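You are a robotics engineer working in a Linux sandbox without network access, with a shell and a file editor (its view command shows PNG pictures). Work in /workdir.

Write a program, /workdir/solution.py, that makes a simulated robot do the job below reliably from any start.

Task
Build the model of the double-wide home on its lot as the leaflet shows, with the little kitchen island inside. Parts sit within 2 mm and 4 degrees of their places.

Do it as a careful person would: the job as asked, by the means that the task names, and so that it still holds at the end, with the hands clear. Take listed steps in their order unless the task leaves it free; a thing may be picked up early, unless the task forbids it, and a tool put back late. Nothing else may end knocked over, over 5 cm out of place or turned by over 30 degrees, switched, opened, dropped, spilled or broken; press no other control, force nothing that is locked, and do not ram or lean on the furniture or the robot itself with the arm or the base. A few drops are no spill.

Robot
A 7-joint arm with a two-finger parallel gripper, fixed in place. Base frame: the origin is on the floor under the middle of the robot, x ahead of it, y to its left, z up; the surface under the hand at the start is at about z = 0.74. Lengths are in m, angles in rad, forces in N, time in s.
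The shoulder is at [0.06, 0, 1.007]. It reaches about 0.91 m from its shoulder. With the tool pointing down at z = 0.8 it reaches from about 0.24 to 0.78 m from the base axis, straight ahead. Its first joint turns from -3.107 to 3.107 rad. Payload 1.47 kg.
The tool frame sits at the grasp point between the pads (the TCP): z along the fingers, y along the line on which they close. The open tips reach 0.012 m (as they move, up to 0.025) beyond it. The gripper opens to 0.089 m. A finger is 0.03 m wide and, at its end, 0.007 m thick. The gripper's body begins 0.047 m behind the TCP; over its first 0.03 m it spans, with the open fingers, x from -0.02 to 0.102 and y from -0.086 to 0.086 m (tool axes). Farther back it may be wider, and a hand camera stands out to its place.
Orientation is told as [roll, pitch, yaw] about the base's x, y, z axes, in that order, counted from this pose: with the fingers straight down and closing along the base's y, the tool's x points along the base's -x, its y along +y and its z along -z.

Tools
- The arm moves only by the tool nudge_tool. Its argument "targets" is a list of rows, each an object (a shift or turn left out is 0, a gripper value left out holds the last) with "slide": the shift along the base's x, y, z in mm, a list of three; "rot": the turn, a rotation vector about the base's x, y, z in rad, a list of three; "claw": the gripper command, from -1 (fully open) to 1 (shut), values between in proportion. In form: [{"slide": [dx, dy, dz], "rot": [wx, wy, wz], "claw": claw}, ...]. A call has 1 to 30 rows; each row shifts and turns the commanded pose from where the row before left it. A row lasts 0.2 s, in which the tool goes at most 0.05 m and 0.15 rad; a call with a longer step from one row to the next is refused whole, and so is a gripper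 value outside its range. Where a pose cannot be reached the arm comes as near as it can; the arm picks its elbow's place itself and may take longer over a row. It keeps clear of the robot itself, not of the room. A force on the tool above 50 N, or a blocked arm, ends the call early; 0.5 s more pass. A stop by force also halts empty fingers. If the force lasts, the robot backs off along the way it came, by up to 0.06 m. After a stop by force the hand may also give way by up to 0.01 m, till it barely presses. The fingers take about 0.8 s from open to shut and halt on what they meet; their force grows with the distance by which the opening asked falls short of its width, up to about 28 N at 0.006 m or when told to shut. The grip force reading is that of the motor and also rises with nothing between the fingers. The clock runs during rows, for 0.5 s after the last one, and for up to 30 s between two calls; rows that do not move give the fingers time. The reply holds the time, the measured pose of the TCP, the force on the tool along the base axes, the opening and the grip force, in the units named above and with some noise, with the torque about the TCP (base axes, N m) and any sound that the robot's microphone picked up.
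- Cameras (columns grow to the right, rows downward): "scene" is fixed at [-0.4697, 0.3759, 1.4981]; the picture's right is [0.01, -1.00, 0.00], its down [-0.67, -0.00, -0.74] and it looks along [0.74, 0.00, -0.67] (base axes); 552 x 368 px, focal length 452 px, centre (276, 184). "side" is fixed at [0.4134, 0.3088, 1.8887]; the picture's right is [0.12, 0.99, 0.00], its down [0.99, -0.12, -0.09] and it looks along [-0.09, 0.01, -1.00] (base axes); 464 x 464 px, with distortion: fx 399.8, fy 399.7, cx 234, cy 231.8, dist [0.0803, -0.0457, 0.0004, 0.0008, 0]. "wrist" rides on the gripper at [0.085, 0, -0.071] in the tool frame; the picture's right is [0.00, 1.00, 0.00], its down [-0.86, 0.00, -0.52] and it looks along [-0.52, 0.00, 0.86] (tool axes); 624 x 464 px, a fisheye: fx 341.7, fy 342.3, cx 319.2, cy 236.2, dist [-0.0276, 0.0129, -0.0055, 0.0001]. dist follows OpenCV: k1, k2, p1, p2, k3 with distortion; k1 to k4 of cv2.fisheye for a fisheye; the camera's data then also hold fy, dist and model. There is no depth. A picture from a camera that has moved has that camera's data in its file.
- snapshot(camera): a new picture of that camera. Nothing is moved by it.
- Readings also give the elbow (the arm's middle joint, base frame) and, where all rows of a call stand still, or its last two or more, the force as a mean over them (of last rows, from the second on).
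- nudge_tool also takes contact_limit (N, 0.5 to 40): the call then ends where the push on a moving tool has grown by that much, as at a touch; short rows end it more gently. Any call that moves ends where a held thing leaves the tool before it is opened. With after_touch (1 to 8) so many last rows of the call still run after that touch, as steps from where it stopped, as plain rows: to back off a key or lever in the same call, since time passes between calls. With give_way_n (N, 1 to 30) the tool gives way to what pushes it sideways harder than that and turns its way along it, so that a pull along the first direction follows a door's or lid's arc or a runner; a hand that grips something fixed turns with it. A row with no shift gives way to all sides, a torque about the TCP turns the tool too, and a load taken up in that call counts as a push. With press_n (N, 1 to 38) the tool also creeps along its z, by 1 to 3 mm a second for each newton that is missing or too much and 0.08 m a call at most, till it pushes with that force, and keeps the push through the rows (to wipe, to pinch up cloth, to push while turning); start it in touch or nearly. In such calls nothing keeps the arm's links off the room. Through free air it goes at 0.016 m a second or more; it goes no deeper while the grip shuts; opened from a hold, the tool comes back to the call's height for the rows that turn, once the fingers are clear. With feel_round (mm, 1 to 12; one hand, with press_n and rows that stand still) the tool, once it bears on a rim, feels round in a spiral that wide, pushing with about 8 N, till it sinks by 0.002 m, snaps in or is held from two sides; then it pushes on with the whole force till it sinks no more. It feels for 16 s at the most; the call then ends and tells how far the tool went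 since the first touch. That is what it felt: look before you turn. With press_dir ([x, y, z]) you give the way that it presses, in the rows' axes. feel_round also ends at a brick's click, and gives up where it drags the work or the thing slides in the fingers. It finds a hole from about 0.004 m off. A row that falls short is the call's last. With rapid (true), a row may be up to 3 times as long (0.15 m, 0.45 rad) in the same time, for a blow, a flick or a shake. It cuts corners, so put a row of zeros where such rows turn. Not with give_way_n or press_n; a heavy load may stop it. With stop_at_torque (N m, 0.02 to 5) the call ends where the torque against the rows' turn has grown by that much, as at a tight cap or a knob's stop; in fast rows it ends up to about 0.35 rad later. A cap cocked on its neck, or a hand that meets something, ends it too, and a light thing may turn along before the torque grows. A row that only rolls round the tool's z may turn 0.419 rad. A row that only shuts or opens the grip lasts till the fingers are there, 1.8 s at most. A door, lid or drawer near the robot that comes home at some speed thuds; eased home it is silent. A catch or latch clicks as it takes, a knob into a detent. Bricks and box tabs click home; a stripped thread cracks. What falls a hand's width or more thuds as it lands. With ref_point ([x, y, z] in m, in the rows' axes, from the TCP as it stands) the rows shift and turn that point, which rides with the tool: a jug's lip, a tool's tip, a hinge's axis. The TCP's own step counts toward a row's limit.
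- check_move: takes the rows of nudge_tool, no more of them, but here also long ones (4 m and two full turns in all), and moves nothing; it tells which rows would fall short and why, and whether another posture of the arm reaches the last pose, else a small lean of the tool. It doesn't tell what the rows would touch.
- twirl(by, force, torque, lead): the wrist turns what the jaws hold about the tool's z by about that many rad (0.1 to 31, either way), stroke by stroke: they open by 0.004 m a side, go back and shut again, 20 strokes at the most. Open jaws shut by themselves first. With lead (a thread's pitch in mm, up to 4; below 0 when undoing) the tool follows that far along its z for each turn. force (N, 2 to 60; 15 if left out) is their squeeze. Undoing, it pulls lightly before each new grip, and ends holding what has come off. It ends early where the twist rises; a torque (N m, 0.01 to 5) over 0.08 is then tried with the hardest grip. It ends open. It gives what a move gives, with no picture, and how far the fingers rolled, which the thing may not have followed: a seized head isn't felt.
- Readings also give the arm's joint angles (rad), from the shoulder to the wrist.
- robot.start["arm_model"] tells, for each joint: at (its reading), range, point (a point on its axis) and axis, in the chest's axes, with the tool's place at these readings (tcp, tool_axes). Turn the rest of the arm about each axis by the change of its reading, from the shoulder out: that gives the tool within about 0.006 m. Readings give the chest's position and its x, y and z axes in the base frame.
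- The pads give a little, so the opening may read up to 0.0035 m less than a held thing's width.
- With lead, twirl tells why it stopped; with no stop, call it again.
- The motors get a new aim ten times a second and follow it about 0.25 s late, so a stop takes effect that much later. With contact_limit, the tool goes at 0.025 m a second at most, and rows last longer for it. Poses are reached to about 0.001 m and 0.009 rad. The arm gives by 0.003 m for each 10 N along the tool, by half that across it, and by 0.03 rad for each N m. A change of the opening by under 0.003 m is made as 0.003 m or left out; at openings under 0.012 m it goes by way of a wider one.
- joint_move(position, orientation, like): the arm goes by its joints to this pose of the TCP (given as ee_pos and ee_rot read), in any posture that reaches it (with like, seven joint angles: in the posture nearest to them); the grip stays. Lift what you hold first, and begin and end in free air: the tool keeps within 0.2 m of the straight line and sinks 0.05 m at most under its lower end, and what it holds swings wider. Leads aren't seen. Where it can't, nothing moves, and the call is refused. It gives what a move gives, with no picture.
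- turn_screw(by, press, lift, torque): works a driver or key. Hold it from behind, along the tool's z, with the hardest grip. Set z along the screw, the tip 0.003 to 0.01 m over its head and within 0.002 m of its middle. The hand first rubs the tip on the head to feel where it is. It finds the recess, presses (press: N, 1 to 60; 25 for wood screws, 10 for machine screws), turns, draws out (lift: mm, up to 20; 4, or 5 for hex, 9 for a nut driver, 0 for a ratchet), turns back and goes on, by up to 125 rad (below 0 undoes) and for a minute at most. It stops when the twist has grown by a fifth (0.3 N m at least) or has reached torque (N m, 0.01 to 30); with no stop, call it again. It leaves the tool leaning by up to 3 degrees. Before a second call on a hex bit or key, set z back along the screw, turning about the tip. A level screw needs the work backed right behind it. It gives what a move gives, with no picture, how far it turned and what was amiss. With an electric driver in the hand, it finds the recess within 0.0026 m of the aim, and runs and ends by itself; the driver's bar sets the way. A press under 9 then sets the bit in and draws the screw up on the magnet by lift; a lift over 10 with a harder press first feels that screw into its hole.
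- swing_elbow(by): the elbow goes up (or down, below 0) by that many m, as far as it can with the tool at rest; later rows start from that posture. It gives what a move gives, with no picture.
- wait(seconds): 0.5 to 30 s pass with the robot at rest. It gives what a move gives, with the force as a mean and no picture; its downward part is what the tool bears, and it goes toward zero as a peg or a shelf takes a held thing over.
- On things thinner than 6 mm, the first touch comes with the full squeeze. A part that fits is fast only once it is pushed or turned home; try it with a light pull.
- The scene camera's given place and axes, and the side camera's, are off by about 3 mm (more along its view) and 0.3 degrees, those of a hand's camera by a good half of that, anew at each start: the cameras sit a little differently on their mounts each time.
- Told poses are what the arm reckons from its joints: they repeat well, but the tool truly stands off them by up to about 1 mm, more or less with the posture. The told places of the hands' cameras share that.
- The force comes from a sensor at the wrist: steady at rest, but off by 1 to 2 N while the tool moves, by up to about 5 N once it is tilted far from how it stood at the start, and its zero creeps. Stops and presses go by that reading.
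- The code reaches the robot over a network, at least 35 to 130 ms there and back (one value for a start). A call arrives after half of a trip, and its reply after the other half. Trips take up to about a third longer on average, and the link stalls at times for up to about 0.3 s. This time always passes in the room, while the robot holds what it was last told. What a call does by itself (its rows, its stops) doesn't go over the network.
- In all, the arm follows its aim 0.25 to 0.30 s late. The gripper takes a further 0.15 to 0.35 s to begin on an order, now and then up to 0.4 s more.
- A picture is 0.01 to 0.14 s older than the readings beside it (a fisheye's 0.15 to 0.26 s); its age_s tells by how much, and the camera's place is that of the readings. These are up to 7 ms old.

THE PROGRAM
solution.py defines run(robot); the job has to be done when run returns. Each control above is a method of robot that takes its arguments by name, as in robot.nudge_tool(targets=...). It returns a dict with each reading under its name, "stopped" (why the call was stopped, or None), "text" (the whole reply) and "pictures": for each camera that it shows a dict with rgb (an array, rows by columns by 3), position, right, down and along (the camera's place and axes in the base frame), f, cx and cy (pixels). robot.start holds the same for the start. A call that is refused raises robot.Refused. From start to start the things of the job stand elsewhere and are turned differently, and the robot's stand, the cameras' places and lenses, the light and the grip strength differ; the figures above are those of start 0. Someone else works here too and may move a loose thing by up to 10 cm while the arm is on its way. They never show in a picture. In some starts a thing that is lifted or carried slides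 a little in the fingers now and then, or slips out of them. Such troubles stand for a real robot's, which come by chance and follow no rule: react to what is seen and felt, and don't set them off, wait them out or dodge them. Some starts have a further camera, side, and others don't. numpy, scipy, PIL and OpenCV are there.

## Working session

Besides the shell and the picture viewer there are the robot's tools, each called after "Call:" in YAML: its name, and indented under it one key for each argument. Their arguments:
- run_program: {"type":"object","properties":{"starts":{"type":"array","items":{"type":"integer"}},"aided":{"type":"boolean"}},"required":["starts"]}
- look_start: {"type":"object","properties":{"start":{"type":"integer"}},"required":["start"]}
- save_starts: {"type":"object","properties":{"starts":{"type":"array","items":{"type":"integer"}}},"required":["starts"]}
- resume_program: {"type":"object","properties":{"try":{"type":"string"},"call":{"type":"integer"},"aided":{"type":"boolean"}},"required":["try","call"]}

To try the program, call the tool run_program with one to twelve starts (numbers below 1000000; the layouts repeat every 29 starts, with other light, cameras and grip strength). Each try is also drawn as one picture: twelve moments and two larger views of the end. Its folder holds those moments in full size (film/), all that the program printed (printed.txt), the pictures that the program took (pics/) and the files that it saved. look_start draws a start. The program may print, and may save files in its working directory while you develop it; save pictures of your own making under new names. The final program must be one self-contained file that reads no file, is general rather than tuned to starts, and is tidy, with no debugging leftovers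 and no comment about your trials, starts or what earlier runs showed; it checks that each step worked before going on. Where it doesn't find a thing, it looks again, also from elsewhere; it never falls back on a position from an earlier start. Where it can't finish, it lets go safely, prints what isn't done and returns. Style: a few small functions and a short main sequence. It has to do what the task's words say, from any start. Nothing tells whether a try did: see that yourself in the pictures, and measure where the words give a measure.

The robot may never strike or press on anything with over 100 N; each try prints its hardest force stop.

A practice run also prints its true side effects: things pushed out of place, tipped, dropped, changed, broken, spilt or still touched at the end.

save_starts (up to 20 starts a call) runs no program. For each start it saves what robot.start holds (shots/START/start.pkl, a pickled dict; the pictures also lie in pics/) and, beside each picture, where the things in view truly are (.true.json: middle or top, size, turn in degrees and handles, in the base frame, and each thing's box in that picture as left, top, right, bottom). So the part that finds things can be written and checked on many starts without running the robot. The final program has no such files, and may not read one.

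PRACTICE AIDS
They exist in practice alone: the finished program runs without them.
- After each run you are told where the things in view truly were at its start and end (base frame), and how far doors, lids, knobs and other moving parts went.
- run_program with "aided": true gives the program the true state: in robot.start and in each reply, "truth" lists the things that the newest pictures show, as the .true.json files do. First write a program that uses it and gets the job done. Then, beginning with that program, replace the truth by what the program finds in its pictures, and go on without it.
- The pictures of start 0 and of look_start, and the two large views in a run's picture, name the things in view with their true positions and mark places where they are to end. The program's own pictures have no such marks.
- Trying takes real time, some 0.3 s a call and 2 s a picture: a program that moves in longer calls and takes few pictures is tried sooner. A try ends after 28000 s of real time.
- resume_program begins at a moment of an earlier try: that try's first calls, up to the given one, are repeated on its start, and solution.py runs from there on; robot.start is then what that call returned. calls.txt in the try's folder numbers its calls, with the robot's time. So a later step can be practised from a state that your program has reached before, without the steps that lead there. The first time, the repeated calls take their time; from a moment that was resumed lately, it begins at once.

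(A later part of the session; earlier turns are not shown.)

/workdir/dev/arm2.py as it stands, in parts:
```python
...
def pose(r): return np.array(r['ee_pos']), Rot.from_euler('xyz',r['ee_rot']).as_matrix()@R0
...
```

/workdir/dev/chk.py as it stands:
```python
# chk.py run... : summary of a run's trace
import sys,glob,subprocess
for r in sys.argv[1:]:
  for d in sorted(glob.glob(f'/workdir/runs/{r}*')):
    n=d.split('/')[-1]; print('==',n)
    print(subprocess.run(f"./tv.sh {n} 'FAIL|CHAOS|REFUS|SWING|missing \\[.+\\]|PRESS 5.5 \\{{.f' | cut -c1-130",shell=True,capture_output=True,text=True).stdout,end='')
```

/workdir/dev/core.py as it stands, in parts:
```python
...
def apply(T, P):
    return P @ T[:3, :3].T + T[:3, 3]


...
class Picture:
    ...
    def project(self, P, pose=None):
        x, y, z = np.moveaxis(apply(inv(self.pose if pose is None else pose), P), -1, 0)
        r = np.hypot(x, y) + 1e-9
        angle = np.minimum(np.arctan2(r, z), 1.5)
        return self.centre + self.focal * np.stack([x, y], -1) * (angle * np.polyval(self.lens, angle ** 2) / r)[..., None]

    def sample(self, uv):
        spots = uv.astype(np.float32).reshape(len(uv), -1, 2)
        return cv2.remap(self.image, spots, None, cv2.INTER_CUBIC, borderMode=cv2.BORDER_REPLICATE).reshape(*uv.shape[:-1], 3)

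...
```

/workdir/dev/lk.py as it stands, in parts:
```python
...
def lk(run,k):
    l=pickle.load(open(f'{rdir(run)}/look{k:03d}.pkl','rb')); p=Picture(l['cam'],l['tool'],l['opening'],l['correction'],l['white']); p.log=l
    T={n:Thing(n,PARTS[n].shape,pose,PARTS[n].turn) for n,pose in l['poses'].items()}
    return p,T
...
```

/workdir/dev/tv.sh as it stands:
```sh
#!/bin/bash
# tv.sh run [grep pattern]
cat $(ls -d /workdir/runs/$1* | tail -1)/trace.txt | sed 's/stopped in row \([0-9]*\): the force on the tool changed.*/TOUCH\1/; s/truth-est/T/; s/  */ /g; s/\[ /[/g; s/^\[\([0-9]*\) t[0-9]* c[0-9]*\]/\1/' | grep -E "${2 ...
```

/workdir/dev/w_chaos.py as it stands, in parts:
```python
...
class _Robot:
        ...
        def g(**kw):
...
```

Call:
run_program:
  starts: [116,117,118,121,122,123,125,126]
  aided: true

```text
start 116: the program ran to its end; ended at 992 s after 623 calls; force stops 0; side effects: none; picture: runs/025_start116/film.png
truly, at the start (base frame, m): model lot middle [0.356, 0.276, 0.755], turned -46.0 degrees; model chassis middle [0.207, 0.416, 0.746], turned 52.0 degrees; model chassis middle [0.149, 0.473, 0.746], turned 43.0 degrees; cream model section middle [0.085, 0.517, 0.76], turned 48.0 degrees; grey model section middle [0.033, 0.588, 0.76], turned 46.0 degrees; model island middle [0.157, 0.751, 0.746], turned -103.0 degrees; cooler roof middle [0.498, 0.121, 0.755], turned 50.0 degrees; chimney roof middle [0.565, 0.048, 0.758], turned 50.0 degrees; ridge cap middle [0.604, -0.025, 0.752], turned -126.0 degrees; model porch middle [0.223, 0.629, 0.748], turned -48.0 degrees; model stairway middle [0.159, 0.681, 0.746], turned 89.0 degrees; porch canopy middle [0.632, 0.237, 0.768], turned -134.0 degrees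; model tree middle [0.721, 0.117, 0.778], turned -33.0 degrees; yard sign middle [0.68, 0.196, 0.758], turned -106.0 degrees; model leaflet middle [0.443, 0.441, 0.89], turned -44.0 degrees; red double breaker middle [0.636, -0.191, 0.777], turned -45.0 degrees
truly, at the end (base frame, m): model lot middle [0.356, 0.275, 0.755], turned -45.0 degrees; model chassis middle [0.404, 0.322, 0.758], turned 135.0 degrees; model chassis middle [0.365, 0.284, 0.758], turned 135.0 degrees; cream model section middle [0.365, 0.284, 0.784], turned -45.0 degrees; grey model section middle [0.404, 0.322, 0.784], turned 135.0 degrees; model island middle [0.337, 0.312, 0.775], turned -45.0 degrees; cooler roof middle [0.364, 0.282, 0.813], turned -45.0 degrees; chimney roof middle [0.406, 0.324, 0.816], turned 135.0 degrees; ridge cap middle [0.386, 0.303, 0.819], turned -45.0 degrees; model porch middle [0.351, 0.228, 0.76], turned -45.0 degrees; model stairway middle [0.328, 0.205, 0.758], turned -45.0 degrees; porch canopy middle [0.351, 0.228, 0.78], turned -45.0 degrees; model tree middle [0.235, 0.304, 0.79], turned 125.0 degrees; yard sign middle [0.264, 0.248, 0.77], turned -45.0 degrees; model leaflet middle [0.443, 0.441, 0.89], turned -44.0 degrees; wide window middle [0.535, 0.535, 1.085], slid to -0.0 (shut 0.0, open 0.3)
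truly, parts that move: wide window slides from 0 (shut) to 300 (open) mm: -0 at the start, -0 to -0 on the way, -0 at the end
canopy: it is not seen to sit in its seat

start 117: the program ran to its end; ended at 1027 s after 616 calls; force stops 0; side effects: none; picture: runs/025_start117/film.png
truly, at the start (base frame, m): model lot middle [0.351, -0.064, 0.755], turned -83.0 degrees; model chassis middle [0.372, 0.151, 0.746], turned 0.0 degrees; model chassis middle [0.35, 0.23, 0.746], turned 0.0 degrees; cream model section middle [0.311, 0.306, 0.76], turned -180.0 degrees; grey model section middle [0.357, 0.397, 0.76], turned 0.0 degrees; model island middle [0.408, 0.463, 0.746], turned -81.0 degrees; cooler roof middle [0.409, -0.272, 0.755], turned -1.0 degrees; chimney roof middle [0.35, -0.356, 0.758], turned 0.0 degrees; ridge cap middle [0.358, -0.501, 0.752], turned 93.0 degrees; model porch middle [0.52, 0.407, 0.748], turned -59.0 degrees; model stairway middle [0.47, 0.324, 0.746], turned 127.0 degrees; porch canopy middle [0.48, -0.433, 0.768], turned -36.0 degrees; model tree middle [0.548, -0.44, 0.778], turned 90.0 degrees; yard sign middle [0.246, -0.423, 0.758], turned 150.0 degrees; wide window middle [0.656, 0.0, 1.085], slid to -0.0 (shut 0.0, open 0.3); model leaflet middle [0.54, 0.011, 0.89], turned -90.0 degrees
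truly, at the end (base frame, m): model lot middle [0.352, -0.064, 0.755], turned -83.0 degrees; model chassis middle [0.419, -0.056, 0.758], turned -83.0 degrees; model chassis middle [0.364, -0.063, 0.758], turned 97.0 degrees; cream model section middle [0.364, -0.062, 0.784], turned -83.0 degrees; grey model section middle [0.419, -0.056, 0.784], turned 97.0 degrees; model island middle [0.36, -0.023, 0.775], turned -83.0 degrees; cooler roof middle [0.363, -0.063, 0.813], turned -83.0 degrees; chimney roof middle [0.421, -0.056, 0.816], turned 97.0 degrees; ridge cap middle [0.393, -0.06, 0.819], turned 97.0 degrees; model porch middle [0.32, -0.099, 0.76], turned 97.0 degrees; model stairway middle [0.287, -0.103, 0.758], turned -83.0 degrees; porch canopy middle [0.32, -0.098, 0.78], turned -83.0 degrees; model tree middle [0.275, 0.033, 0.79], turned -170.0 degrees; yard sign middle [0.262, -0.03, 0.77], turned -83.0 degrees; model leaflet middle [0.54, 0.011, 0.89], turned -90.0 degrees; wide window middle [0.656, 0.0, 1.085], slid to -0.0 (shut 0.0, open 0.3)
truly, parts that move: wide window slides from 0 (shut) to 300 (open) mm: -0 at the start, -0 to -0 on the way, -0 at the end
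back chassis: it slipped out of the fingers
cooler roof: the fingers did not close on it

start 118: the program ran to its end; ended at 1131 s after 692 calls; force stops 0; side effects: none; picture: runs/025_start118/film.png
truly, at the start (base frame, m): model lot middle [0.31, 0.307, 0.755], turned -48.0 degrees; model chassis middle [0.179, 0.454, 0.746], turned 44.0 degrees; model chassis middle [0.098, 0.49, 0.746], turned 44.0 degrees; cream model section middle [0.065, 0.576, 0.76], turned 40.0 degrees; grey model section middle [-0.015, 0.699, 0.76], turned -92.0 degrees; model island middle [0.193, 0.596, 0.746], turned 154.0 degrees; cooler roof middle [0.47, 0.18, 0.755], turned 47.0 degrees; chimney roof middle [0.523, 0.086, 0.758], turned 49.0 degrees; ridge cap middle [0.702, 0.087, 0.752], turned 49.0 degrees; model porch middle [0.204, 0.656, 0.748], turned -45.0 degrees; model stairway middle [0.162, 0.699, 0.746], turned 27.0 degrees; porch canopy middle [0.611, 0.271, 0.768], turned 97.0 degrees; model tree middle [0.646, 0.193, 0.778], turned -160.0 degrees; yard sign middle [0.659, 0.12, 0.758], turned -87.0 degrees; model leaflet middle [0.422, 0.481, 0.89], turned -45.0 degrees; wide window middle [0.499, 0.57, 1.085], slid to -0.0 (shut 0.0, open 0.3)
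truly, at the end (base frame, m): model lot middle [0.28, 0.301, 0.755], turned -48.0 degrees; model chassis middle [0.33, 0.346, 0.758], turned -48.0 degrees; model chassis middle [0.289, 0.309, 0.758], turned 132.0 degrees; cream model section middle [0.29, 0.309, 0.784], turned -48.0 degrees; grey model section middle [0.33, 0.347, 0.784], turned 132.0 degrees; model island middle [0.263, 0.34, 0.775], turned 132.0 degrees; cooler roof middle [0.288, 0.309, 0.813], turned -48.0 degrees; chimney roof middle [0.332, 0.348, 0.816], turned 132.0 degrees; ridge cap middle [0.31, 0.329, 0.819], turned 132.0 degrees; model porch middle [0.273, 0.255, 0.76], turned -48.0 degrees; model stairway middle [0.248, 0.233, 0.758], turned -48.0 degrees; porch canopy middle [0.273, 0.255, 0.78], turned -48.0 degrees; model tree middle [0.161, 0.336, 0.79], turned 170.0 degrees; yard sign middle [0.187, 0.278, 0.77], turned -48.0 degrees; model leaflet middle [0.422, 0.481, 0.89], turned -45.0 degrees; wide window middle [0.499, 0.57, 1.085], slid to -0.0 (shut 0.0, open 0.3)
truly, parts that move: wide window slides from 0 (shut) to 300 (open) mm: -0 at the start, -0 to -0 on the way, -0 at the end
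back chassis: it slipped out of the fingers
back chassis: it slipped out of the fingers
cooler roof: it is not seen to sit in its seat

start 121: the program ran to its end; ended at 814 s after 496 calls; force stops 0; side effects: none; picture: runs/025_start121/film.png
truly, at the start (base frame, m): model lot middle [0.347, 0.287, 0.755], turned -48.0 degrees; model chassis middle [0.223, 0.437, 0.746], turned 44.0 degrees; model chassis middle [0.149, 0.47, 0.746], turned 44.0 degrees; cream model section middle [0.103, 0.538, 0.76], turned 41.0 degrees; grey model section middle [0.016, 0.606, 0.76], turned -125.0 degrees; model island middle [0.307, 0.636, 0.746], turned 69.0 degrees; cooler roof middle [0.489, 0.121, 0.755], turned 44.0 degrees; chimney roof middle [0.546, 0.064, 0.758], turned 45.0 degrees; ridge cap middle [0.632, 0.025, 0.752], turned 44.0 degrees; model porch middle [0.22, 0.638, 0.748], turned -39.0 degrees; model stairway middle [0.137, 0.735, 0.746], turned -4.0 degrees; porch canopy middle [0.608, 0.226, 0.768], turned 76.0 degrees; model tree middle [0.702, 0.187, 0.778], turned -48.0 degrees; yard sign middle [0.736, 0.12, 0.758], turned -103.0 degrees; model leaflet middle [0.457, 0.446, 0.89], turned -45.0 degrees; wide window middle [0.535, 0.535, 1.085], slid to -0.0 (shut 0.0, open 0.3)
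truly, at the end (base frame, m): model lot middle [0.347, 0.287, 0.755], turned -48.0 degrees; model chassis middle [0.397, 0.332, 0.758], turned 131.0 degrees; model chassis middle [0.356, 0.295, 0.758], turned 132.0 degrees; cream model section middle [0.356, 0.296, 0.784], turned -49.0 degrees; grey model section middle [0.398, 0.332, 0.784], turned 131.0 degrees; model island middle [0.307, 0.636, 0.746], turned 69.0 degrees; cooler roof middle [0.489, 0.121, 0.755], turned 44.0 degrees; chimney roof middle [0.546, 0.064, 0.758], turned 45.0 degrees; ridge cap middle [0.632, 0.025, 0.752], turned 44.0 degrees; model porch middle [0.22, 0.638, 0.748], turned -39.0 degrees; model stairway middle [0.137, 0.735, 0.746], turned -4.0 degrees; porch canopy middle [0.608, 0.226, 0.768], turned 76.0 degrees; model tree middle [0.702, 0.187, 0.778], turned -48.0 degrees; yard sign middle [0.736, 0.12, 0.758], turned -103.0 degrees; model leaflet middle [0.457, 0.446, 0.89], turned -45.0 degrees; wide window middle [0.535, 0.535, 1.085], slid to -0.0 (shut 0.0, open 0.3)
truly, parts that move: wide window slides from 0 (shut) to 300 (open) mm: -0 at the start, -0 to -0 on the way, -0 at the end
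island: the hand met something on its way
island: the hand met something on its way
island: the hand met something on its way
island: the hand met something on its way
island: the hand met something on its way
island: the hand met something on its way
island: the hand met something on its way
island: the hand met something on its way
island: the hand met something on its way
island: the hand met something on its way
island: the hand met something on its way
island: the hand met something on its way
Not built in: island, chimney roof, cooler roof, ridge cap, porch, stairway, canopy, sign, tree

start 122: the program ran to its end; ended at 874 s after 577 calls; force stops 0; side effects: none; picture: runs/025_start122/film.png
truly, at the start (base frame, m): model lot middle [0.382, 0.045, 0.755], turned -88.0 degrees; model chassis middle [0.394, 0.257, 0.746], turned -6.0 degrees; model chassis middle [0.425, 0.33, 0.746], turned 1.0 degrees; cream model section middle [0.372, 0.417, 0.76], turned 0.0 degrees; grey model section middle [0.375, 0.537, 0.76], turned -26.0 degrees; model island middle [0.531, 0.509, 0.746], turned -93.0 degrees; cooler roof middle [0.4, -0.165, 0.755], turned 0.0 degrees; chimney roof middle [0.395, -0.25, 0.758], turned 5.0 degrees; ridge cap middle [0.379, -0.331, 0.752], turned 177.0 degrees; model porch middle [0.532, 0.43, 0.748], turned -64.0 degrees; model stairway middle [0.573, 0.532, 0.746], turned -89.0 degrees; porch canopy middle [0.591, -0.213, 0.768], turned -174.0 degrees; model tree middle [0.589, -0.302, 0.778], turned 165.0 degrees; yard sign middle [0.527, -0.341, 0.758], turned -36.0 degrees; model leaflet middle [0.567, 0.041, 0.89], turned -90.0 degrees; wide window middle [0.706, 0.1, 1.085], slid to -0.0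 (shut 0.0, open 0.3)
truly, at the end (base frame, m): model lot middle [0.382, 0.045, 0.755], turned -88.0 degrees; model chassis middle [0.45, 0.047, 0.758], turned 92.0 degrees; model chassis middle [0.394, 0.045, 0.758], turned 92.0 degrees; cream model section middle [0.395, 0.045, 0.784], turned -87.0 degrees; grey model section middle [0.45, 0.048, 0.784], turned 92.0 degrees; model island middle [0.393, 0.085, 0.775], turned -88.0 degrees; cooler roof middle [0.392, 0.045, 0.813], turned -87.0 degrees; chimney roof middle [0.452, 0.048, 0.816], turned 92.0 degrees; ridge cap middle [0.422, 0.047, 0.819], turned 92.0 degrees; model porch middle [0.347, 0.014, 0.76], turned -88.0 degrees; model stairway middle [0.314, 0.012, 0.758], turned -88.0 degrees; porch canopy middle [0.347, 0.014, 0.78], turned -88.0 degrees; model tree middle [0.313, 0.148, 0.79], turned -135.0 degrees; yard sign middle [0.295, 0.087, 0.77], turned -88.0 degrees; model leaflet middle [0.567, 0.041, 0.89], turned -90.0 degrees; wide window middle [0.706, 0.1, 1.085], slid to -0.0 (shut 0.0, open 0.3)
truly, parts that move: wide window slides from 0 (shut) to 300 (open) mm: -0 at the start, -0 to -0 on the way, -0 at the end
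porch: it is not seen to sit in its seat

start 123: the program ran to its end; ended at 887 s after 562 calls; force stops 0; side effects: none; picture: runs/025_start123/film.png
truly, at the start (base frame, m): model lot middle [0.334, 0.038, 0.755], turned -93.0 degrees; model chassis middle [0.327, 0.235, 0.746], turned 0.0 degrees; model chassis middle [0.336, 0.319, 0.746], turned -7.0 degrees; cream model section middle [0.371, 0.424, 0.76], turned 0.0 degrees; grey model section middle [0.343, 0.501, 0.76], turned -1.0 degrees; model island middle [0.509, 0.531, 0.746], turned -86.0 degrees; cooler roof middle [0.338, -0.166, 0.755], turned 2.0 degrees; chimney roof middle [0.35, -0.256, 0.758], turned 0.0 degrees; ridge cap middle [0.301, -0.4, 0.752], turned -93.0 degrees; model porch middle [0.529, 0.41, 0.748], turned -171.0 degrees; model stairway middle [0.375, 0.563, 0.746], turned 25.0 degrees; porch canopy middle [0.539, -0.224, 0.768], turned 98.0 degrees; model tree middle [0.468, -0.376, 0.778], turned -72.0 degrees; yard sign middle [0.367, -0.362, 0.758], turned -61.0 degrees; model leaflet middle [0.532, 0.103, 0.89], turned -88.0 degrees; wide window middle [0.656, 0.1, 1.085], slid to -0.0 (shut 0.0, open 0.3)
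truly, at the end (base frame, m): model lot middle [0.334, 0.038, 0.755], turned -93.0 degrees; model chassis middle [0.402, 0.033, 0.758], turned -94.0 degrees; model chassis middle [0.347, 0.037, 0.758], turned -94.0 degrees; cream model section middle [0.347, 0.037, 0.784], turned -93.0 degrees; grey model section middle [0.402, 0.033, 0.784], turned 87.0 degrees; model island middle [0.35, 0.076, 0.775], turned 86.0 degrees; cooler roof middle [0.345, 0.037, 0.813], turned -94.0 degrees; chimney roof middle [0.405, 0.033, 0.816], turned 87.0 degrees; ridge cap middle [0.375, 0.035, 0.819], turned 87.0 degrees; model porch middle [0.297, 0.01, 0.76], turned 87.0 degrees; model stairway middle [0.264, 0.012, 0.758], turned -94.0 degrees; porch canopy middle [0.297, 0.009, 0.78], turned -93.0 degrees; model tree middle [0.276, 0.147, 0.79], turned -107.0 degrees; yard sign middle [0.252, 0.088, 0.77], turned -93.0 degrees; model leaflet middle [0.533, 0.103, 0.89], turned -88.0 degrees; wide window middle [0.656, 0.1, 1.085], slid to -0.0 (shut 0.0, open 0.3)
truly, parts that move: wide window slides from 0 (shut) to 300 (open) mm: -0 at the start, -0 to -0 on the way, -0 at the end
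sign: it is not seen to sit in its seat

start 125: the program ran to its end; ended at 1155 s after 713 calls; force stops 0; side effects: none; picture: runs/025_start125/film.png
truly, at the start (base frame, m): model lot middle [0.405, 0.047, 0.755], turned -90.0 degrees; model chassis middle [0.383, 0.232, 0.746], turned 2.0 degrees; model chassis middle [0.413, 0.343, 0.746], turned 1.0 degrees; cream model section middle [0.335, 0.483, 0.76], turned -57.0 degrees; grey model section middle [0.482, 0.557, 0.76], turned 75.0 degrees; model island middle [0.457, 0.286, 0.746], turned 21.0 degrees; cooler roof middle [0.402, -0.154, 0.755], turned -7.0 degrees; chimney roof middle [0.42, -0.255, 0.758], turned -8.0 degrees; ridge cap middle [0.395, -0.353, 0.752], turned 5.0 degrees; model porch middle [0.585, 0.514, 0.748], turned -31.0 degrees; model stairway middle [0.467, 0.404, 0.746], turned 164.0 degrees; porch canopy middle [0.615, -0.316, 0.768], turned 95.0 degrees; model tree middle [0.595, -0.21, 0.778], turned -92.0 degrees; yard sign middle [0.542, -0.363, 0.758], turned 170.0 degrees
truly, at the end (base frame, m): model lot middle [0.405, 0.047, 0.755], turned -90.0 degrees; model chassis middle [0.473, 0.047, 0.758], turned -90.0 degrees; model chassis middle [0.418, 0.047, 0.758], turned -90.0 degrees; cream model section middle [0.418, 0.048, 0.784], turned -90.0 degrees; grey model section middle [0.473, 0.047, 0.784], turned 90.0 degrees; model island middle [0.419, 0.088, 0.775], turned -90.0 degrees; cooler roof middle [0.416, 0.048, 0.813], turned -90.0 degrees; chimney roof middle [0.476, 0.048, 0.816], turned 90.0 degrees; ridge cap middle [0.447, 0.048, 0.819], turned -90.0 degrees; model porch middle [0.37, 0.018, 0.76], turned -90.0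 degrees; model stairway middle [0.337, 0.017, 0.758], turned -90.0 degrees; porch canopy middle [0.37, 0.018, 0.78], turned 90.0 degrees; model tree middle [0.341, 0.152, 0.79], turned -105.0 degrees; yard sign middle [0.321, 0.092, 0.77], turned 90.0 degrees; model leaflet middle [0.583, 0.06, 0.89], turned -89.0 degrees; wide window middle [0.706, 0.1, 1.085], slid to -0.0 (shut 0.0, open 0.3)
truly, parts that move: wide window slides from 0 (shut) to 300 (open) mm: -0 at the start, -0 to -0 on the way, -0 at the end
grey section: it slipped out of the fingers
cooler roof: it slipped out of the fingers
canopy: the canopy is not where it was

start 126: the program ran to its end; ended at 1306 s after 782 calls; force stops 0; side effects: none; picture: runs/025_start126/film.png
truly, at the start (base frame, m): model lot middle [0.403, -0.009, 0.755], turned -86.0 degrees; model chassis middle [0.415, 0.2, 0.746], turned 1.0 degrees; model chassis middle [0.382, 0.271, 0.746], turned 1.0 degrees; cream model section middle [0.387, 0.354, 0.76], turned -1.0 degrees; grey model section middle [0.393, 0.449, 0.76], turned -5.0 degrees; model island middle [0.562, 0.371, 0.746], turned 166.0 degrees; cooler roof middle [0.378, -0.214, 0.755], turned 0.0 degrees; chimney roof middle [0.405, -0.333, 0.758], turned 5.0 degrees; ridge cap middle [0.455, -0.408, 0.752], turned 5.0 degrees; model porch middle [0.558, 0.47, 0.748], turned -149.0 degrees; model stairway middle [0.616, 0.372, 0.746], turned 109.0 degrees; porch canopy middle [0.611, -0.199, 0.768], turned 7.0 degrees; model tree middle [0.618, -0.254, 0.778], turned 12.0 degrees; yard sign middle [0.602, -0.345, 0.758], turned 105.0 degrees; wide window middle [0.706, 0.05, 1.085], slid to -0.0 (shut 0.0,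 open 0.3); model leaflet middle [0.589, 0.042, 0.89], turned -90.0 degrees
truly, at the end (base frame, m): model lot middle [0.402, -0.011, 0.755], turned -86.0 degrees; model chassis middle [0.47, -0.007, 0.758], turned 94.0 degrees; model chassis middle [0.415, -0.01, 0.758], turned 94.0 degrees; cream model section middle [0.415, -0.011, 0.784], turned -86.0 degrees; grey model section middle [0.47, -0.007, 0.784], turned 94.0 degrees; model island middle [0.412, 0.029, 0.775], turned 95.0 degrees; cooler roof middle [0.413, -0.011, 0.813], turned -86.0 degrees; chimney roof middle [0.472, -0.007, 0.816], turned 94.0 degrees; ridge cap middle [0.443, -0.009, 0.819], turned -86.0 degrees; model porch middle [0.368, -0.044, 0.76], turned 94.0 degrees; model stairway middle [0.336, -0.046, 0.758], turned -86.0 degrees; porch canopy middle [0.368, -0.044, 0.78], turned -86.0 degrees; model tree middle [0.33, 0.089, 0.79], turned 180.0 degrees; yard sign middle [0.314, 0.028, 0.77], turned -86.0 degrees; model leaflet middle [0.59, 0.038, 0.89], turned -90.0 degrees; wide window middle [0.706, 0.05, 1.085], slid to -0.0 (shut 0.0, open 0.3)
truly, parts that move: wide window slides from 0 (shut) to 300 (open) mm: -0 at the start, -0 to -0 on the way, -0 at the end
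front chassis: it slipped out of the fingers
chimney roof: it slipped out of the fingers
chimney roof: the chimney roof is not where it was
stairway: the hand met something on its way
stairway: the hand met something on its way
stairway: the hand met something on its way
stairway: the hand met something on its way
```

```bash
cd /workdir/dev; python3 chk.py 025 | cut -c1-150
```

```text
== 025_start116
175 PRESS 5.5 {'feel_round': 4} from 4.9 to 0.3 [-1.9 -3.3]
388 PRESS 5.5 {'feel_round': 4} from 6.0 to -1.0 [-0.6 -0.5]
425 PRESS 5.5 {'feel_round': 4} from 15.1 to 7.4 [-3.9 -1. ]
432 PRESS 5.5 {'feel_round': 4} from 6.5 to -0.6 [-0.9 0.5]
468 PRESS 5.5 {'feel_round': 4} from 16.0 to -0.0 [-3.5 -1.4]
473 FAILED it is not seen to sit in its seat
525 PRESS 5.5 {'feel_round': 4} from 15.2 to -0.9 [-2.7 -2.6]
601 PRESS 5.5 {'feel_round': 4} from 7.0 to 0.2 [-1.4 -2. ]
== 025_start117
45 FAILED it slipped out of the fingers
45 SWING off [0.47 -0.3 -0.02 2.6 -0.01 0.84 -1.11] [-0.06 -0.73 -0.23 2.88 -0.18 0.98 2.89] [0.25 -0.48 -0.12 2.72 -0.09 0.9 0.61
184 PRESS 5.5 {'feel_round': 4} from 5.0 to 0.1 [0. -0.3]
322 FAILED the fingers did not close on it
== 025_start118
64 FAILED it slipped out of the fingers
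108 FAILED it slipped out of the fingers
163 PRESS 5.5 {'feel_round': 4} from 26.1 to 24.8 [-0.8 0.6]
388 PRESS 5.5 {'feel_round': 4} from 8.1 to -0.2 [-0.8 0.8]
393 FAILED it is not seen to sit in its seat
557 PRESS 5.5 {'feel_round': 4} from 7.2 to 0.2 [-0.2 -0.9]
671 PRESS 5.5 {'feel_round': 4} from 6.0 to 0.6 [-2. -5.3]
== 025_start121
47 REFUSED joint_move it found no way there; nothing moved
186 FAILED the hand met something on its way
213 FAILED the hand met something on its way
240 FAILED the hand met something on its way
267 FAILED the hand met something on its way
292 FAILED the hand met something on its way
315 FAILED the hand met something on its way
346 FAILED the hand met something on its way
372 FAILED the hand met something on its way
395 FAILED the hand met something on its way
426 FAILED the hand met something on its way
451 FAILED the hand met something on its way
474 FAILED the hand met something on its way
== 025_start122
277 PRESS 5.5 {'feel_round': 4} from 8.3 to -0.1 [-1.2 0.8]
357 FAILED it is not seen to sit in its seat
556 PRESS 5.5 {'feel_round': 4} from 6.4 to 0.9 [-0.8 -0.3]
== 025_start123
134 PRESS 5.5 {'feel_round': 4} from 5.5 to 0.3 [-1.1 0.3]
358 PRESS 5.5 {'feel_round': 4} from 7.8 to -0.1 [-1.9 -0.9]
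461 SWING off [0.14 -0.62 -0.68 2.52 -0.57 1.28 -1.76] [0.52 -0.89 -0.96 2.66 -0.72 1.39 -2.99] [0.58 -0.96 -0.99 2.65 -0.77 1.45 
461 SWING off [-0.19 -0.37 -0.43 2.37 -0.45 1.18 -0.52] [0.52 -0.89 -0.96 2.66 -0.72 1.39 -2.99] [0.58 -0.96 -0.99 2.65 -0.77 1.45
461 SWING off [-0.82 0.14 0.03 2.09 -0.21 0.97 1.97] [0.52 -0.89 -0.96 2.66 -0.72 1.39 -2.99] [0.58 -0.96 -0.99 2.65 -0.77 1.45 -2
475 PRESS 5.5 {'feel_round': 4} from 6.1 to -1.4 [0.8 -1. ]
480 FAILED it is not seen to sit in its seat
541 PRESS 5.5 {'feel_round': 4} from 5.7 to -0.3 [-1.7 -0.8]
== 025_start125
123 FAILED it slipped out of the fingers
310 FAILED it slipped out of the fingers
310 SWING off [-0.39 -0.23 -0.04 2.48 -0.01 0.89 -1.88] [-0.42 -0.4 -0.03 2.62 -0.02 0.93 -0.43] [-0.45 -0.29 0.01 2.53 0. 0.9 -1.
435 PRESS 5.5 {'feel_round': 4} from 7.1 to -0.1 [-0.5 -0.6]
489 FAILED the canopy is not where it was
540 REFUSED joint_move it found no way there; nothing moved
== 025_start126
79 FAILED it slipped out of the fingers
134 PRESS 5.5 {'feel_round': 4} from 18.0 to -0.2 [-1.3 0. ]
171 PRESS 5.5 {'feel_round': 4} from 5.1 to -0.1 [-1.4 -0.4]
245 PRESS 5.5 {'feel_round': 4} from 4.2 to 0.2 [-0.1 -1.2]
266 FAILED it slipped out of the fingers
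298 FAILED the chimney roof is not where it was
397 PRESS 5.5 {'feel_round': 4} from 8.0 to -0.3 [-0.7 1.8]
489 FAILED the hand met something on its way
519 FAILED the hand met something on its way
549 FAILED the hand met something on its way
579 FAILED the hand met something on its way
```

```bash
cd /workdir/dev; ./tv.sh 025_start121 | awk '/PLAN island/{c++} c>=1' | head -60 | cut -c1-190; cat lk.py
```

```text
174 PLAN island 7.9 w35.9 at [-0. 5.3 34.1] lean 20/20 skew [-0. 3. -1.] head 90 to [-0. 0. 1.] [330. 325. 769.]
174 PLAN island 4.5 w35.9 at [-0. 8.3 30.9] lean 20/20 skew [-0. -0. 0.] head 90 to [-0. 0. 1.] [58. 481. 740.]
176 nudge [0 0 0] -0.03 -> [355.7 295.2 876.1] F [-0.2 0.4 -0.4] op 46.0 
182 look 35 sight 
182 fit:is_there island+0 0.79 sh0.45 [-0. 0.4 -0. ] [-0. 0. 3.] T [0.2 -1.3 -0.5] yaw 0.2 tilt 0/0
182 fit:is_there porch+0 0.89 sh0.29 [0.4 0.3 0. ] [0. 0. -6.] T [0.1 -0.6 -0. ] yaw 0.4 tilt 0/0
185 look 36 sight 
185 fit:is_there island+0 0.85 sh0.45 [-0.1 -0.4 -0. ] [-0. 0. 0.] T [-0.1 -1. -0.5] yaw 0.2 tilt 0/0
185 fit:is_there porch+0 0.79 sh0.48 [-0.4 0. 0. ] [0. 0. 2.] T [-0.2 -0.3 -0. ] yaw 0.3 tilt 0/0
186 nudge [9.93 -3.96 -28.19] 0 -> [297.9 640.5 776. ] F [-0.5 -0.5 0.8] op 45.6 TOUCH7
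186 FAILED the hand met something on its way
187 nudge [0 0 0] -0.12 -> [297.6 640.4 776.2] F [-0.8 -0.3 0.3] op 49.6 
190 nudge [0 0 0] -1.0 -> [288.3 644.3 881.1] F [-0.1 0.6 -0.1] op 88.8 
190 STOCK
193 look 37 look_at 
199 look 38 look_at 
202 look 39 look_at 
202 fit:sight_building lot+4 0.64 sh0.16 [-1.6 0. 0.8] [-2. -1. -1.] T [0.8 -1.5 -0.8] yaw 0.7 tilt 0/0
202 fit:sight_building lot+4 0.63 sh0.16 [-1.9 0.1 1. ] [-2. 0. -1.] T [0.9 -1.9 -1. ] yaw 0.7 tilt 0/0
202 fit:sight_building lot+4 0.63 sh0.16 [-1.8 -0. 0.9] [-2. 0. -1.] T [1. -1.7 -0.9] yaw 0.7 tilt 0/0
202 fit:is_there island+0 0.76 sh0.45 [-0. 0.3 -0. ] [-0. 0. -1.] T [0.2 -1.1 -0.5] yaw 0.3 tilt 0/0
202 fit:is_there porch+0 0.74 sh0.79 [0.5 0.5 0. ] [0. -0. 1.] T [0.5 -0.2 -0. ] yaw 0.3 tilt 0/0
202 fit:is_there stairway+0 0.64 sh0.79 [-0.2 -0. 0. ] [0. 0. -9.] T [0.4 -0.9 0. ] yaw 0.9 tilt 0/0
202 STOCKED ['island'] missing []
202 PLAN island 8.3 w35.9 at [-0. 4.6 32.3] lean 20/20 skew [-0. 3. -1.] head 90 to [0. -0. 1.] [329. 327. 770.]
202 PLAN island 5.0 w35.9 at [-0. 8.3 30.9] lean 20/20 skew [-0. -0. 0.] head 90 to [-0. 0. 1.] [58. 481. 740.]
203 nudge [0 0 0] -0.03 -> [253.6 642.2 903.9] F [0.2 0.9 -0.1] op 45.6 
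209 look 40 sight 
209 fit:is_there island+0 0.74 sh0.45 [0.1 0.2 -0. ] [-0. -0. -11.] T [0.3 -1.3 -0.5] yaw 0.9 tilt 0/0
209 fit:is_there porch+0 0.87 sh0.29 [-0.2 -0.5 0. ] [0. 0. -1.] T [0.1 -0.4 -0. ] yaw 0.3 tilt 0/0
212 look 41 sight 
212 fit:is_there island+0 0.81 sh0.45 [0.2 -0.4 0. ] [-0. 0. 12.] T [-0.1 -1.2 -0.5] yaw 0.2 tilt 0/0
212 fit:is_there porch+0 0.80 sh0.48 [-0.1 -0.2 0. ] [0. 0. 1.] T [-0.1 -0.5 -0. ] yaw 0.3 tilt 0/0
213 nudge [9.94 -3.93 -28.19] 0 -> [297.8 640.4 774.6] F [-1.3 0. 0.5] op 45.2 TOUCH7
213 FAILED the hand met something on its way
214 nudge [0 0 0] -0.11 -> [298. 640.2 775. ] F [-0.4 -0.3 0.9] op 49.2 
217 nudge [0 0 0] -1.0 -> [288. 643.8 881.4] F [0. 0.6 -0.1] op 88.8 
217 STOCK
220 look 42 look_at 
226 look 43 look_at 
229 look 44 look_at 
229 fit:sight_building lot+4 0.64 sh0.16 [-0.4 0.3 0.9] [-2. 1. -1.] T [0.9 -2. -0.9] yaw 0.7 tilt 0/0
229 fit:sight_building lot+4 0.65 sh0.16 [-0.4 0.3 0.8] [-2. 1. -2.] T [0.8 -2. -0.8] yaw 0.8 tilt 0/0
229 fit:sight_building lot+4 0.64 sh0.16 [-0.5 0.3 0.9] [-3. 1. -1.] T [0.9 -2.2 -0.9] yaw 0.7 tilt 0/0
229 fit:is_there island+0 0.79 sh0.45 [-0.3 0.3 -0. ] [-0. 0. 1.] T [0.3 -1.1 -0.5] yaw 0.2 tilt 0/0
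229 fit:is_there porch+0 0.76 sh0.79 [0.6 0.6 0. ] [0. -0. -3.] T [0.7 -0.4 -0. ] yaw 0.5 tilt 0/0
229 fit:is_there stairway+0 0.61 sh0.79 [-0. 0.1 0. ] [0. 0. -1.] T [0.4 -1. -0. ] yaw 0.9 tilt 0/0
229 STOCKED ['island'] missing []
229 PLAN island 8.9 w35.9 at [-0. 4.6 32.3] lean 20/20 skew [-0. 3. -1.] head 90 to [-0. -0. 1.] [329. 327. 770.]
229 PLAN island 5.6 w35.9 at [-0. 8.3 30.9] lean 20/20 skew [-0. -0. 0.] head 90 to [-0. 0. 1.] [58. 481. 740.]
230 nudge [0 0 0] -0.03 -> [253.2 642.2 904.3] F [0.4 0.9 0.1] op 46.0 
236 look 45 sight 
236 fit:is_there island+0 0.75 sh0.45 [0.1 0.2 -0. ] [-0. -0. -7.] T [0.5 -1.3 -0.5] yaw 0.6 tilt 0/0
236 fit:is_there porch+0 0.89 sh0.29 [-0.4 -0.5 0. ] [0. 0. 2.] T [0.1 -0.6 -0. ] yaw 0.4 tilt 0/0
239 look 46 sight 
239 fit:is_there island+0 0.77 sh0.45 [0.2 -1. -0. ] [0. 0. 11.] T [-0.5 -1.1 -0.5] yaw -0.0 tilt 0/0
239 fit:is_there porch+0 0.81 sh0.47 [-0.5 -0.2 0. ] [0. 0. 1.] T [-0.4 -0.4 -0.1] yaw 0.3 tilt 0/0
240 nudge [10.48 -4.02 -28.19] 0 -> [298.6 640.2 775. ] F [-0.7 -0.6 1. ] op 46.0 TOUCH7
240 FAILED the hand met something on its way
241 nudge [0 0 0] -0.13 -> [298.4 640. 775.2] F [-0.8 -0.6 0.7] op 49.6 
from data import *
import glob
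PARTS={p.name:p for p in kit(None)}; PARTS['lot']=Thing('lot',SHAPES['model lot']); PARTS['leaflet']=Thing('leaflet',SHAPES['model leaflet'])
def rdir(run): return sorted(glob.glob(f'/workdir/runs/{run}*'))[-1]
def lk(run,k):
    l=pickle.load(open(f'{rdir(run)}/look{k:03d}.pkl','rb')); p=Picture(l['cam'],l['tool'],l['opening'],l['correction'],l['white']); p.log=l
    T={n:Thing(n,PARTS[n].shape,pose,PARTS[n].turn) for n,pose in l['poses'].items()}
    return p,T
if __name__=='__main__':
    run=sys.argv[1]; ims=[]
    for a in sys.argv[2:]:
        p,T=lk(run,int(a.rstrip('o'))); ims.append(overlay(p,list(T.values()) if a.endswith('o') else [],k=1))
    C.sheet(ims,min(3,len(ims)),'/workdir/view/a.png',sys.argv[2:])
```

```bash
cd /workdir/dev; export OMP_NUM_THREADS=1 OPENBLAS_NUM_THREADS=1; python3 lk.py 025_start121 35o 36o 37o 38 39 41; ./tv.sh 025_start126 | awk '/PLAN stairway/{c++} c>=1' | grep -E 'PLAN|TOUCH|FAILED|look .* sight|PICKED' | head -40 | cut -c1-190
```

```text
474 PLAN stairway 2.9 w30.0 at [-0. -7. 27.8] lean 0/0 skew [0. -0. -0.] head 90 to [-0. -0. 1.] [336. -45. 752.]
485 look 96 sight 
488 look 97 sight 
489 nudge [0.25 0.41 -30. ] 0 -> [622.5 374.8 773.9] F [0.6 -0.8 0.6] op 40.1 TOUCH7
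489 FAILED the hand met something on its way
507 PLAN stairway 3.5 w30.0 at [-0. -7. 27.8] lean 0/0 skew [0. -0. -0.] head 90 to [-0. -0. 1.] [336. -45. 752.]
515 look 101 sight 
518 look 102 sight 
519 nudge [0.21 0.18 -30. ] 0 -> [622.6 374.6 773.7] F [0.4 -0.8 0.8] op 40.5 TOUCH7
519 FAILED the hand met something on its way
537 PLAN stairway 4.1 w30.0 at [-0. -7. 27.8] lean 0/0 skew [0. -0. -0.] head 90 to [-0. -0. 1.] [336. -45. 752.]
545 look 106 sight 
548 look 107 sight 
549 nudge [0.28 0.06 -30. ] 0 -> [623.2 374.2 774. ] F [0.6 -0.9 0.6] op 40.5 TOUCH7
549 FAILED the hand met something on its way
567 PLAN stairway 4.7 w30.0 at [-0. -7. 27.8] lean 0/0 skew [0. -0. -0.] head 90 to [-0. -0. 1.] [336. -45. 752.]
575 look 111 sight 
578 look 112 sight 
579 nudge [0.08 0.05 -30. ] 0 -> [622.8 374.3 773.8] F [0.5 -0.6 0.4] op 40.1 TOUCH6
579 FAILED the hand met something on its way
597 PLAN stairway 5.3 w30.0 at [-0. -7. 27.8] lean 0/0 skew [0. -0. -0.] head 90 to [-0. -0. 1.] [336. -45. 752.]
597 PLAN stairway 3.4 w30.0 at [0. 9.9 28.7] lean 10/10 skew [0. 0. 0.] head -90 to [-0. 0. 1.] [430. -306. 740.]
603 look 116 sight 
606 look 117 sight 
609 look 118 sight 
612 PICKED miss [-0.3 -0. -0.1] op -0.10000000000000142
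621 nudge [0. 0. -23.] 0 -> [442.2 -305.4 771.7] F [0.7 -0.5 0.3] op 29.9 TOUCH14
623 PLAN stairway 3.0 w30.0 at [0. -7. 27.8] lean 0/0 skew [0. 0. 0.] head -90 to [-0. -0. 1.] [336. -45. 752.]
628 look 120 sight 
631 look 121 sight 
634 look 122 sight 
636 PICKED miss [-0.2 -0. 0.3] op -0.10000000000000142
641 look 123 sight INHAND [1.2 -0.8 -0.4] tilt 0
644 look 124 sight INHAND [0.6 -0.4 0.1] tilt 0
647 look 125 sight INHAND [1.1 0.5 -0. ] tilt 3
649 nudge [0.06 0.05 -17.2 ] 0 -> [329.8 -47. 788. ] F [0.6 -0.8 -0.4] op 29.9 TOUCH8
655 PLAN canopy 3.5 w55.4 at [-0. 7.8 61.7] lean 20/20 skew [-0. -0. 0.] head 90 to [0. -0. 1.] [367. -43. 753.]
662 look 127 sight 
665 look 128 sight 
668 look 129 sight 
```

View /workdir/view/a.png

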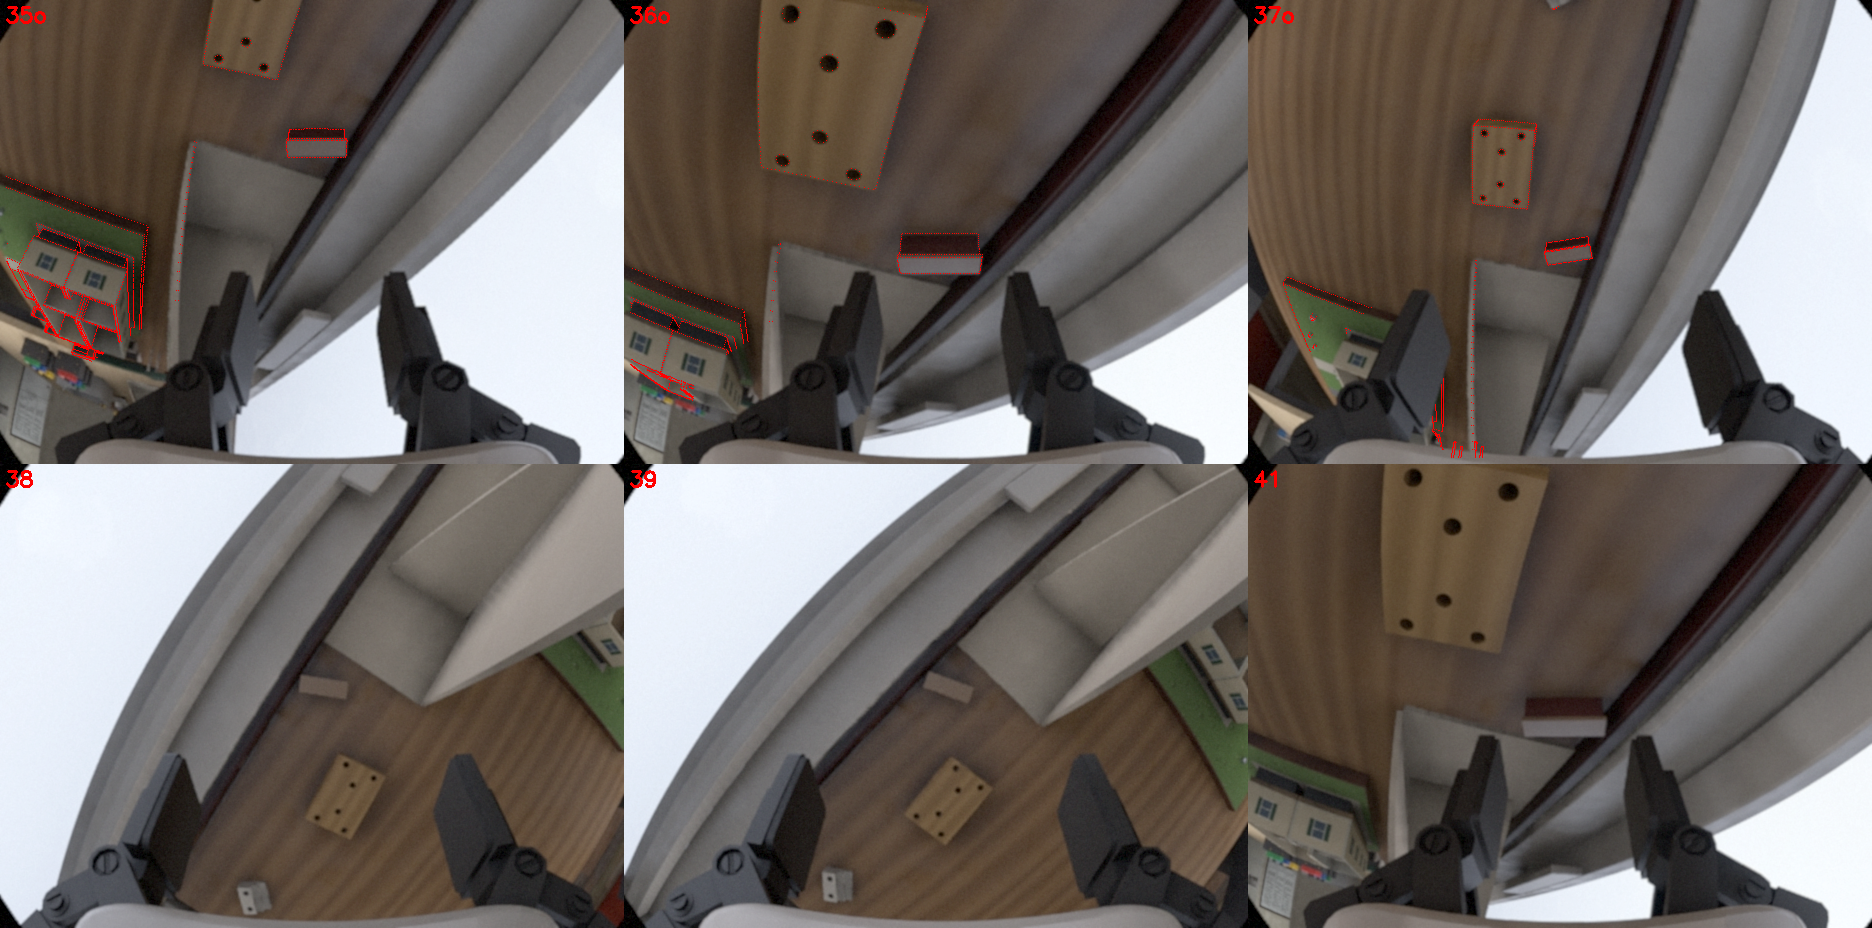

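```bash
cd /workdir/dev; export OMP_NUM_THREADS=1 OPENBLAS_NUM_THREADS=1; cat > rim.py <<'EOF'
from lk import *
# rectify the strip behind the table onto planes, and print colour profiles across it
run=sys.argv[1]; x0=float(sys.argv[2]); ims=[]
for k in sys.argv[3:]:
    p,T=lk(run,int(k)); L=T['leaflet'].pose; eye=apply(inv(L),p.pose[:3,3])
    ys=np.arange(20,150,0.25); xs=np.arange(x0-40,x0+40,1.0)
    P=np.stack(np.meshgrid(xs,ys,[0.0],indexing='ij'),-1)[:,:,0]
    im=p.sample(p.project(apply(L,P)))
    prof=im.mean(0); g=norm(np.gradient(prof,axis=0),axis=1)
    pk=[i for i in range(2,len(g)-2) if g[i]==g[max(0,i-6):i+7].max() and g[i]>0.35]
    print(k,'eye',eye.round(1),'edges at y(z=0):',[(float(ys[i]),round(float(g[i]),1)) for i in pk])
    ims.append(cv2.resize(np.clip(im*2,0,255).astype(np.uint8),(1040,160)))
cv2.imwrite('/workdir/view/a.png',np.vstack(ims)[...,::-1])
EOF
python3 rim.py 025_start121 -310 35 36 37 38 39
```

```text
35 eye [-354.4  -20.1  179.4] edges at y(z=0): [(26.0, 0.5), (46.5, 6.6), (52.5, 4.7), (55.5, 4.5), (65.25, 6.6), (68.25, 3.3), (87.25, 0.4), (92.5, 0.6), (95.0, 0.6), (97.0, 0.7), (99.75, 0.7), (103.75, 0.7), (106.5, 0.5), (109.25, 0.5), (117.5, 1.6), (120.5, 5.9), (125.5, 0.7), (129.5, 0.4)]
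36 eye [-354.7  -20.7   95.7] edges at y(z=0): [(25.5, 0.5), (31.5, 0.5), (33.75, 0.5), (46.5, 8.2), (49.5, 0.5), (52.5, 0.5), (55.75, 5.9), (59.5, 5.8), (65.75, 1.8), (67.5, 1.8), (70.5, 11.3), (74.0, 1.0), (77.5, 2.8), (80.25, 1.3), (84.75, 0.4), (96.0, 0.7), (98.75, 0.7), (103.5, 0.8), (106.5, 0.5), (120.0, 0.4), (133.25, 2.1), (139.0, 4.9), (145.25, 0.5)]
37 eye [-399.1  -11.1  223.7] edges at y(z=0): [(25.75, 0.6), (41.25, 0.8), (46.25, 5.3), (51.0, 3.0), (54.25, 3.1), (62.25, 6.4), (65.5, 3.8), (83.0, 0.4), (86.75, 0.4), (91.0, 0.5), (94.0, 0.5), (99.25, 0.9), (102.0, 0.9), (108.5, 1.0), (112.25, 1.0), (115.5, 4.9), (122.75, 0.5), (125.25, 0.6), (135.25, 1.6), (140.25, 0.4)]
38 eye [-250.4   24.2  270.7] edges at y(z=0): [(25.75, 0.6), (42.0, 0.9), (47.0, 3.1), (50.25, 0.9), (52.5, 1.2), (55.5, 0.4), (61.0, 9.6), (97.0, 0.9), (100.25, 1.1), (104.0, 1.4), (107.0, 1.0), (110.25, 6.2), (116.25, 0.7), (120.75, 1.1), (123.0, 0.9), (135.0, 1.3)]
39 eye [-260.2   14.5  270.1] edges at y(z=0): [(26.0, 0.6), (28.5, 0.6), (42.5, 0.7), (47.25, 3.5), (50.75, 1.1), (53.25, 1.4), (62.25, 7.5), (85.75, 0.4), (93.0, 0.5), (98.75, 1.0), (102.25, 1.2), (106.0, 1.0), (111.5, 5.8), (116.0, 0.6), (118.5, 0.6), (123.0, 1.2), (125.25, 1.2), (137.5, 1.1), (148.75, 0.4)]
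```

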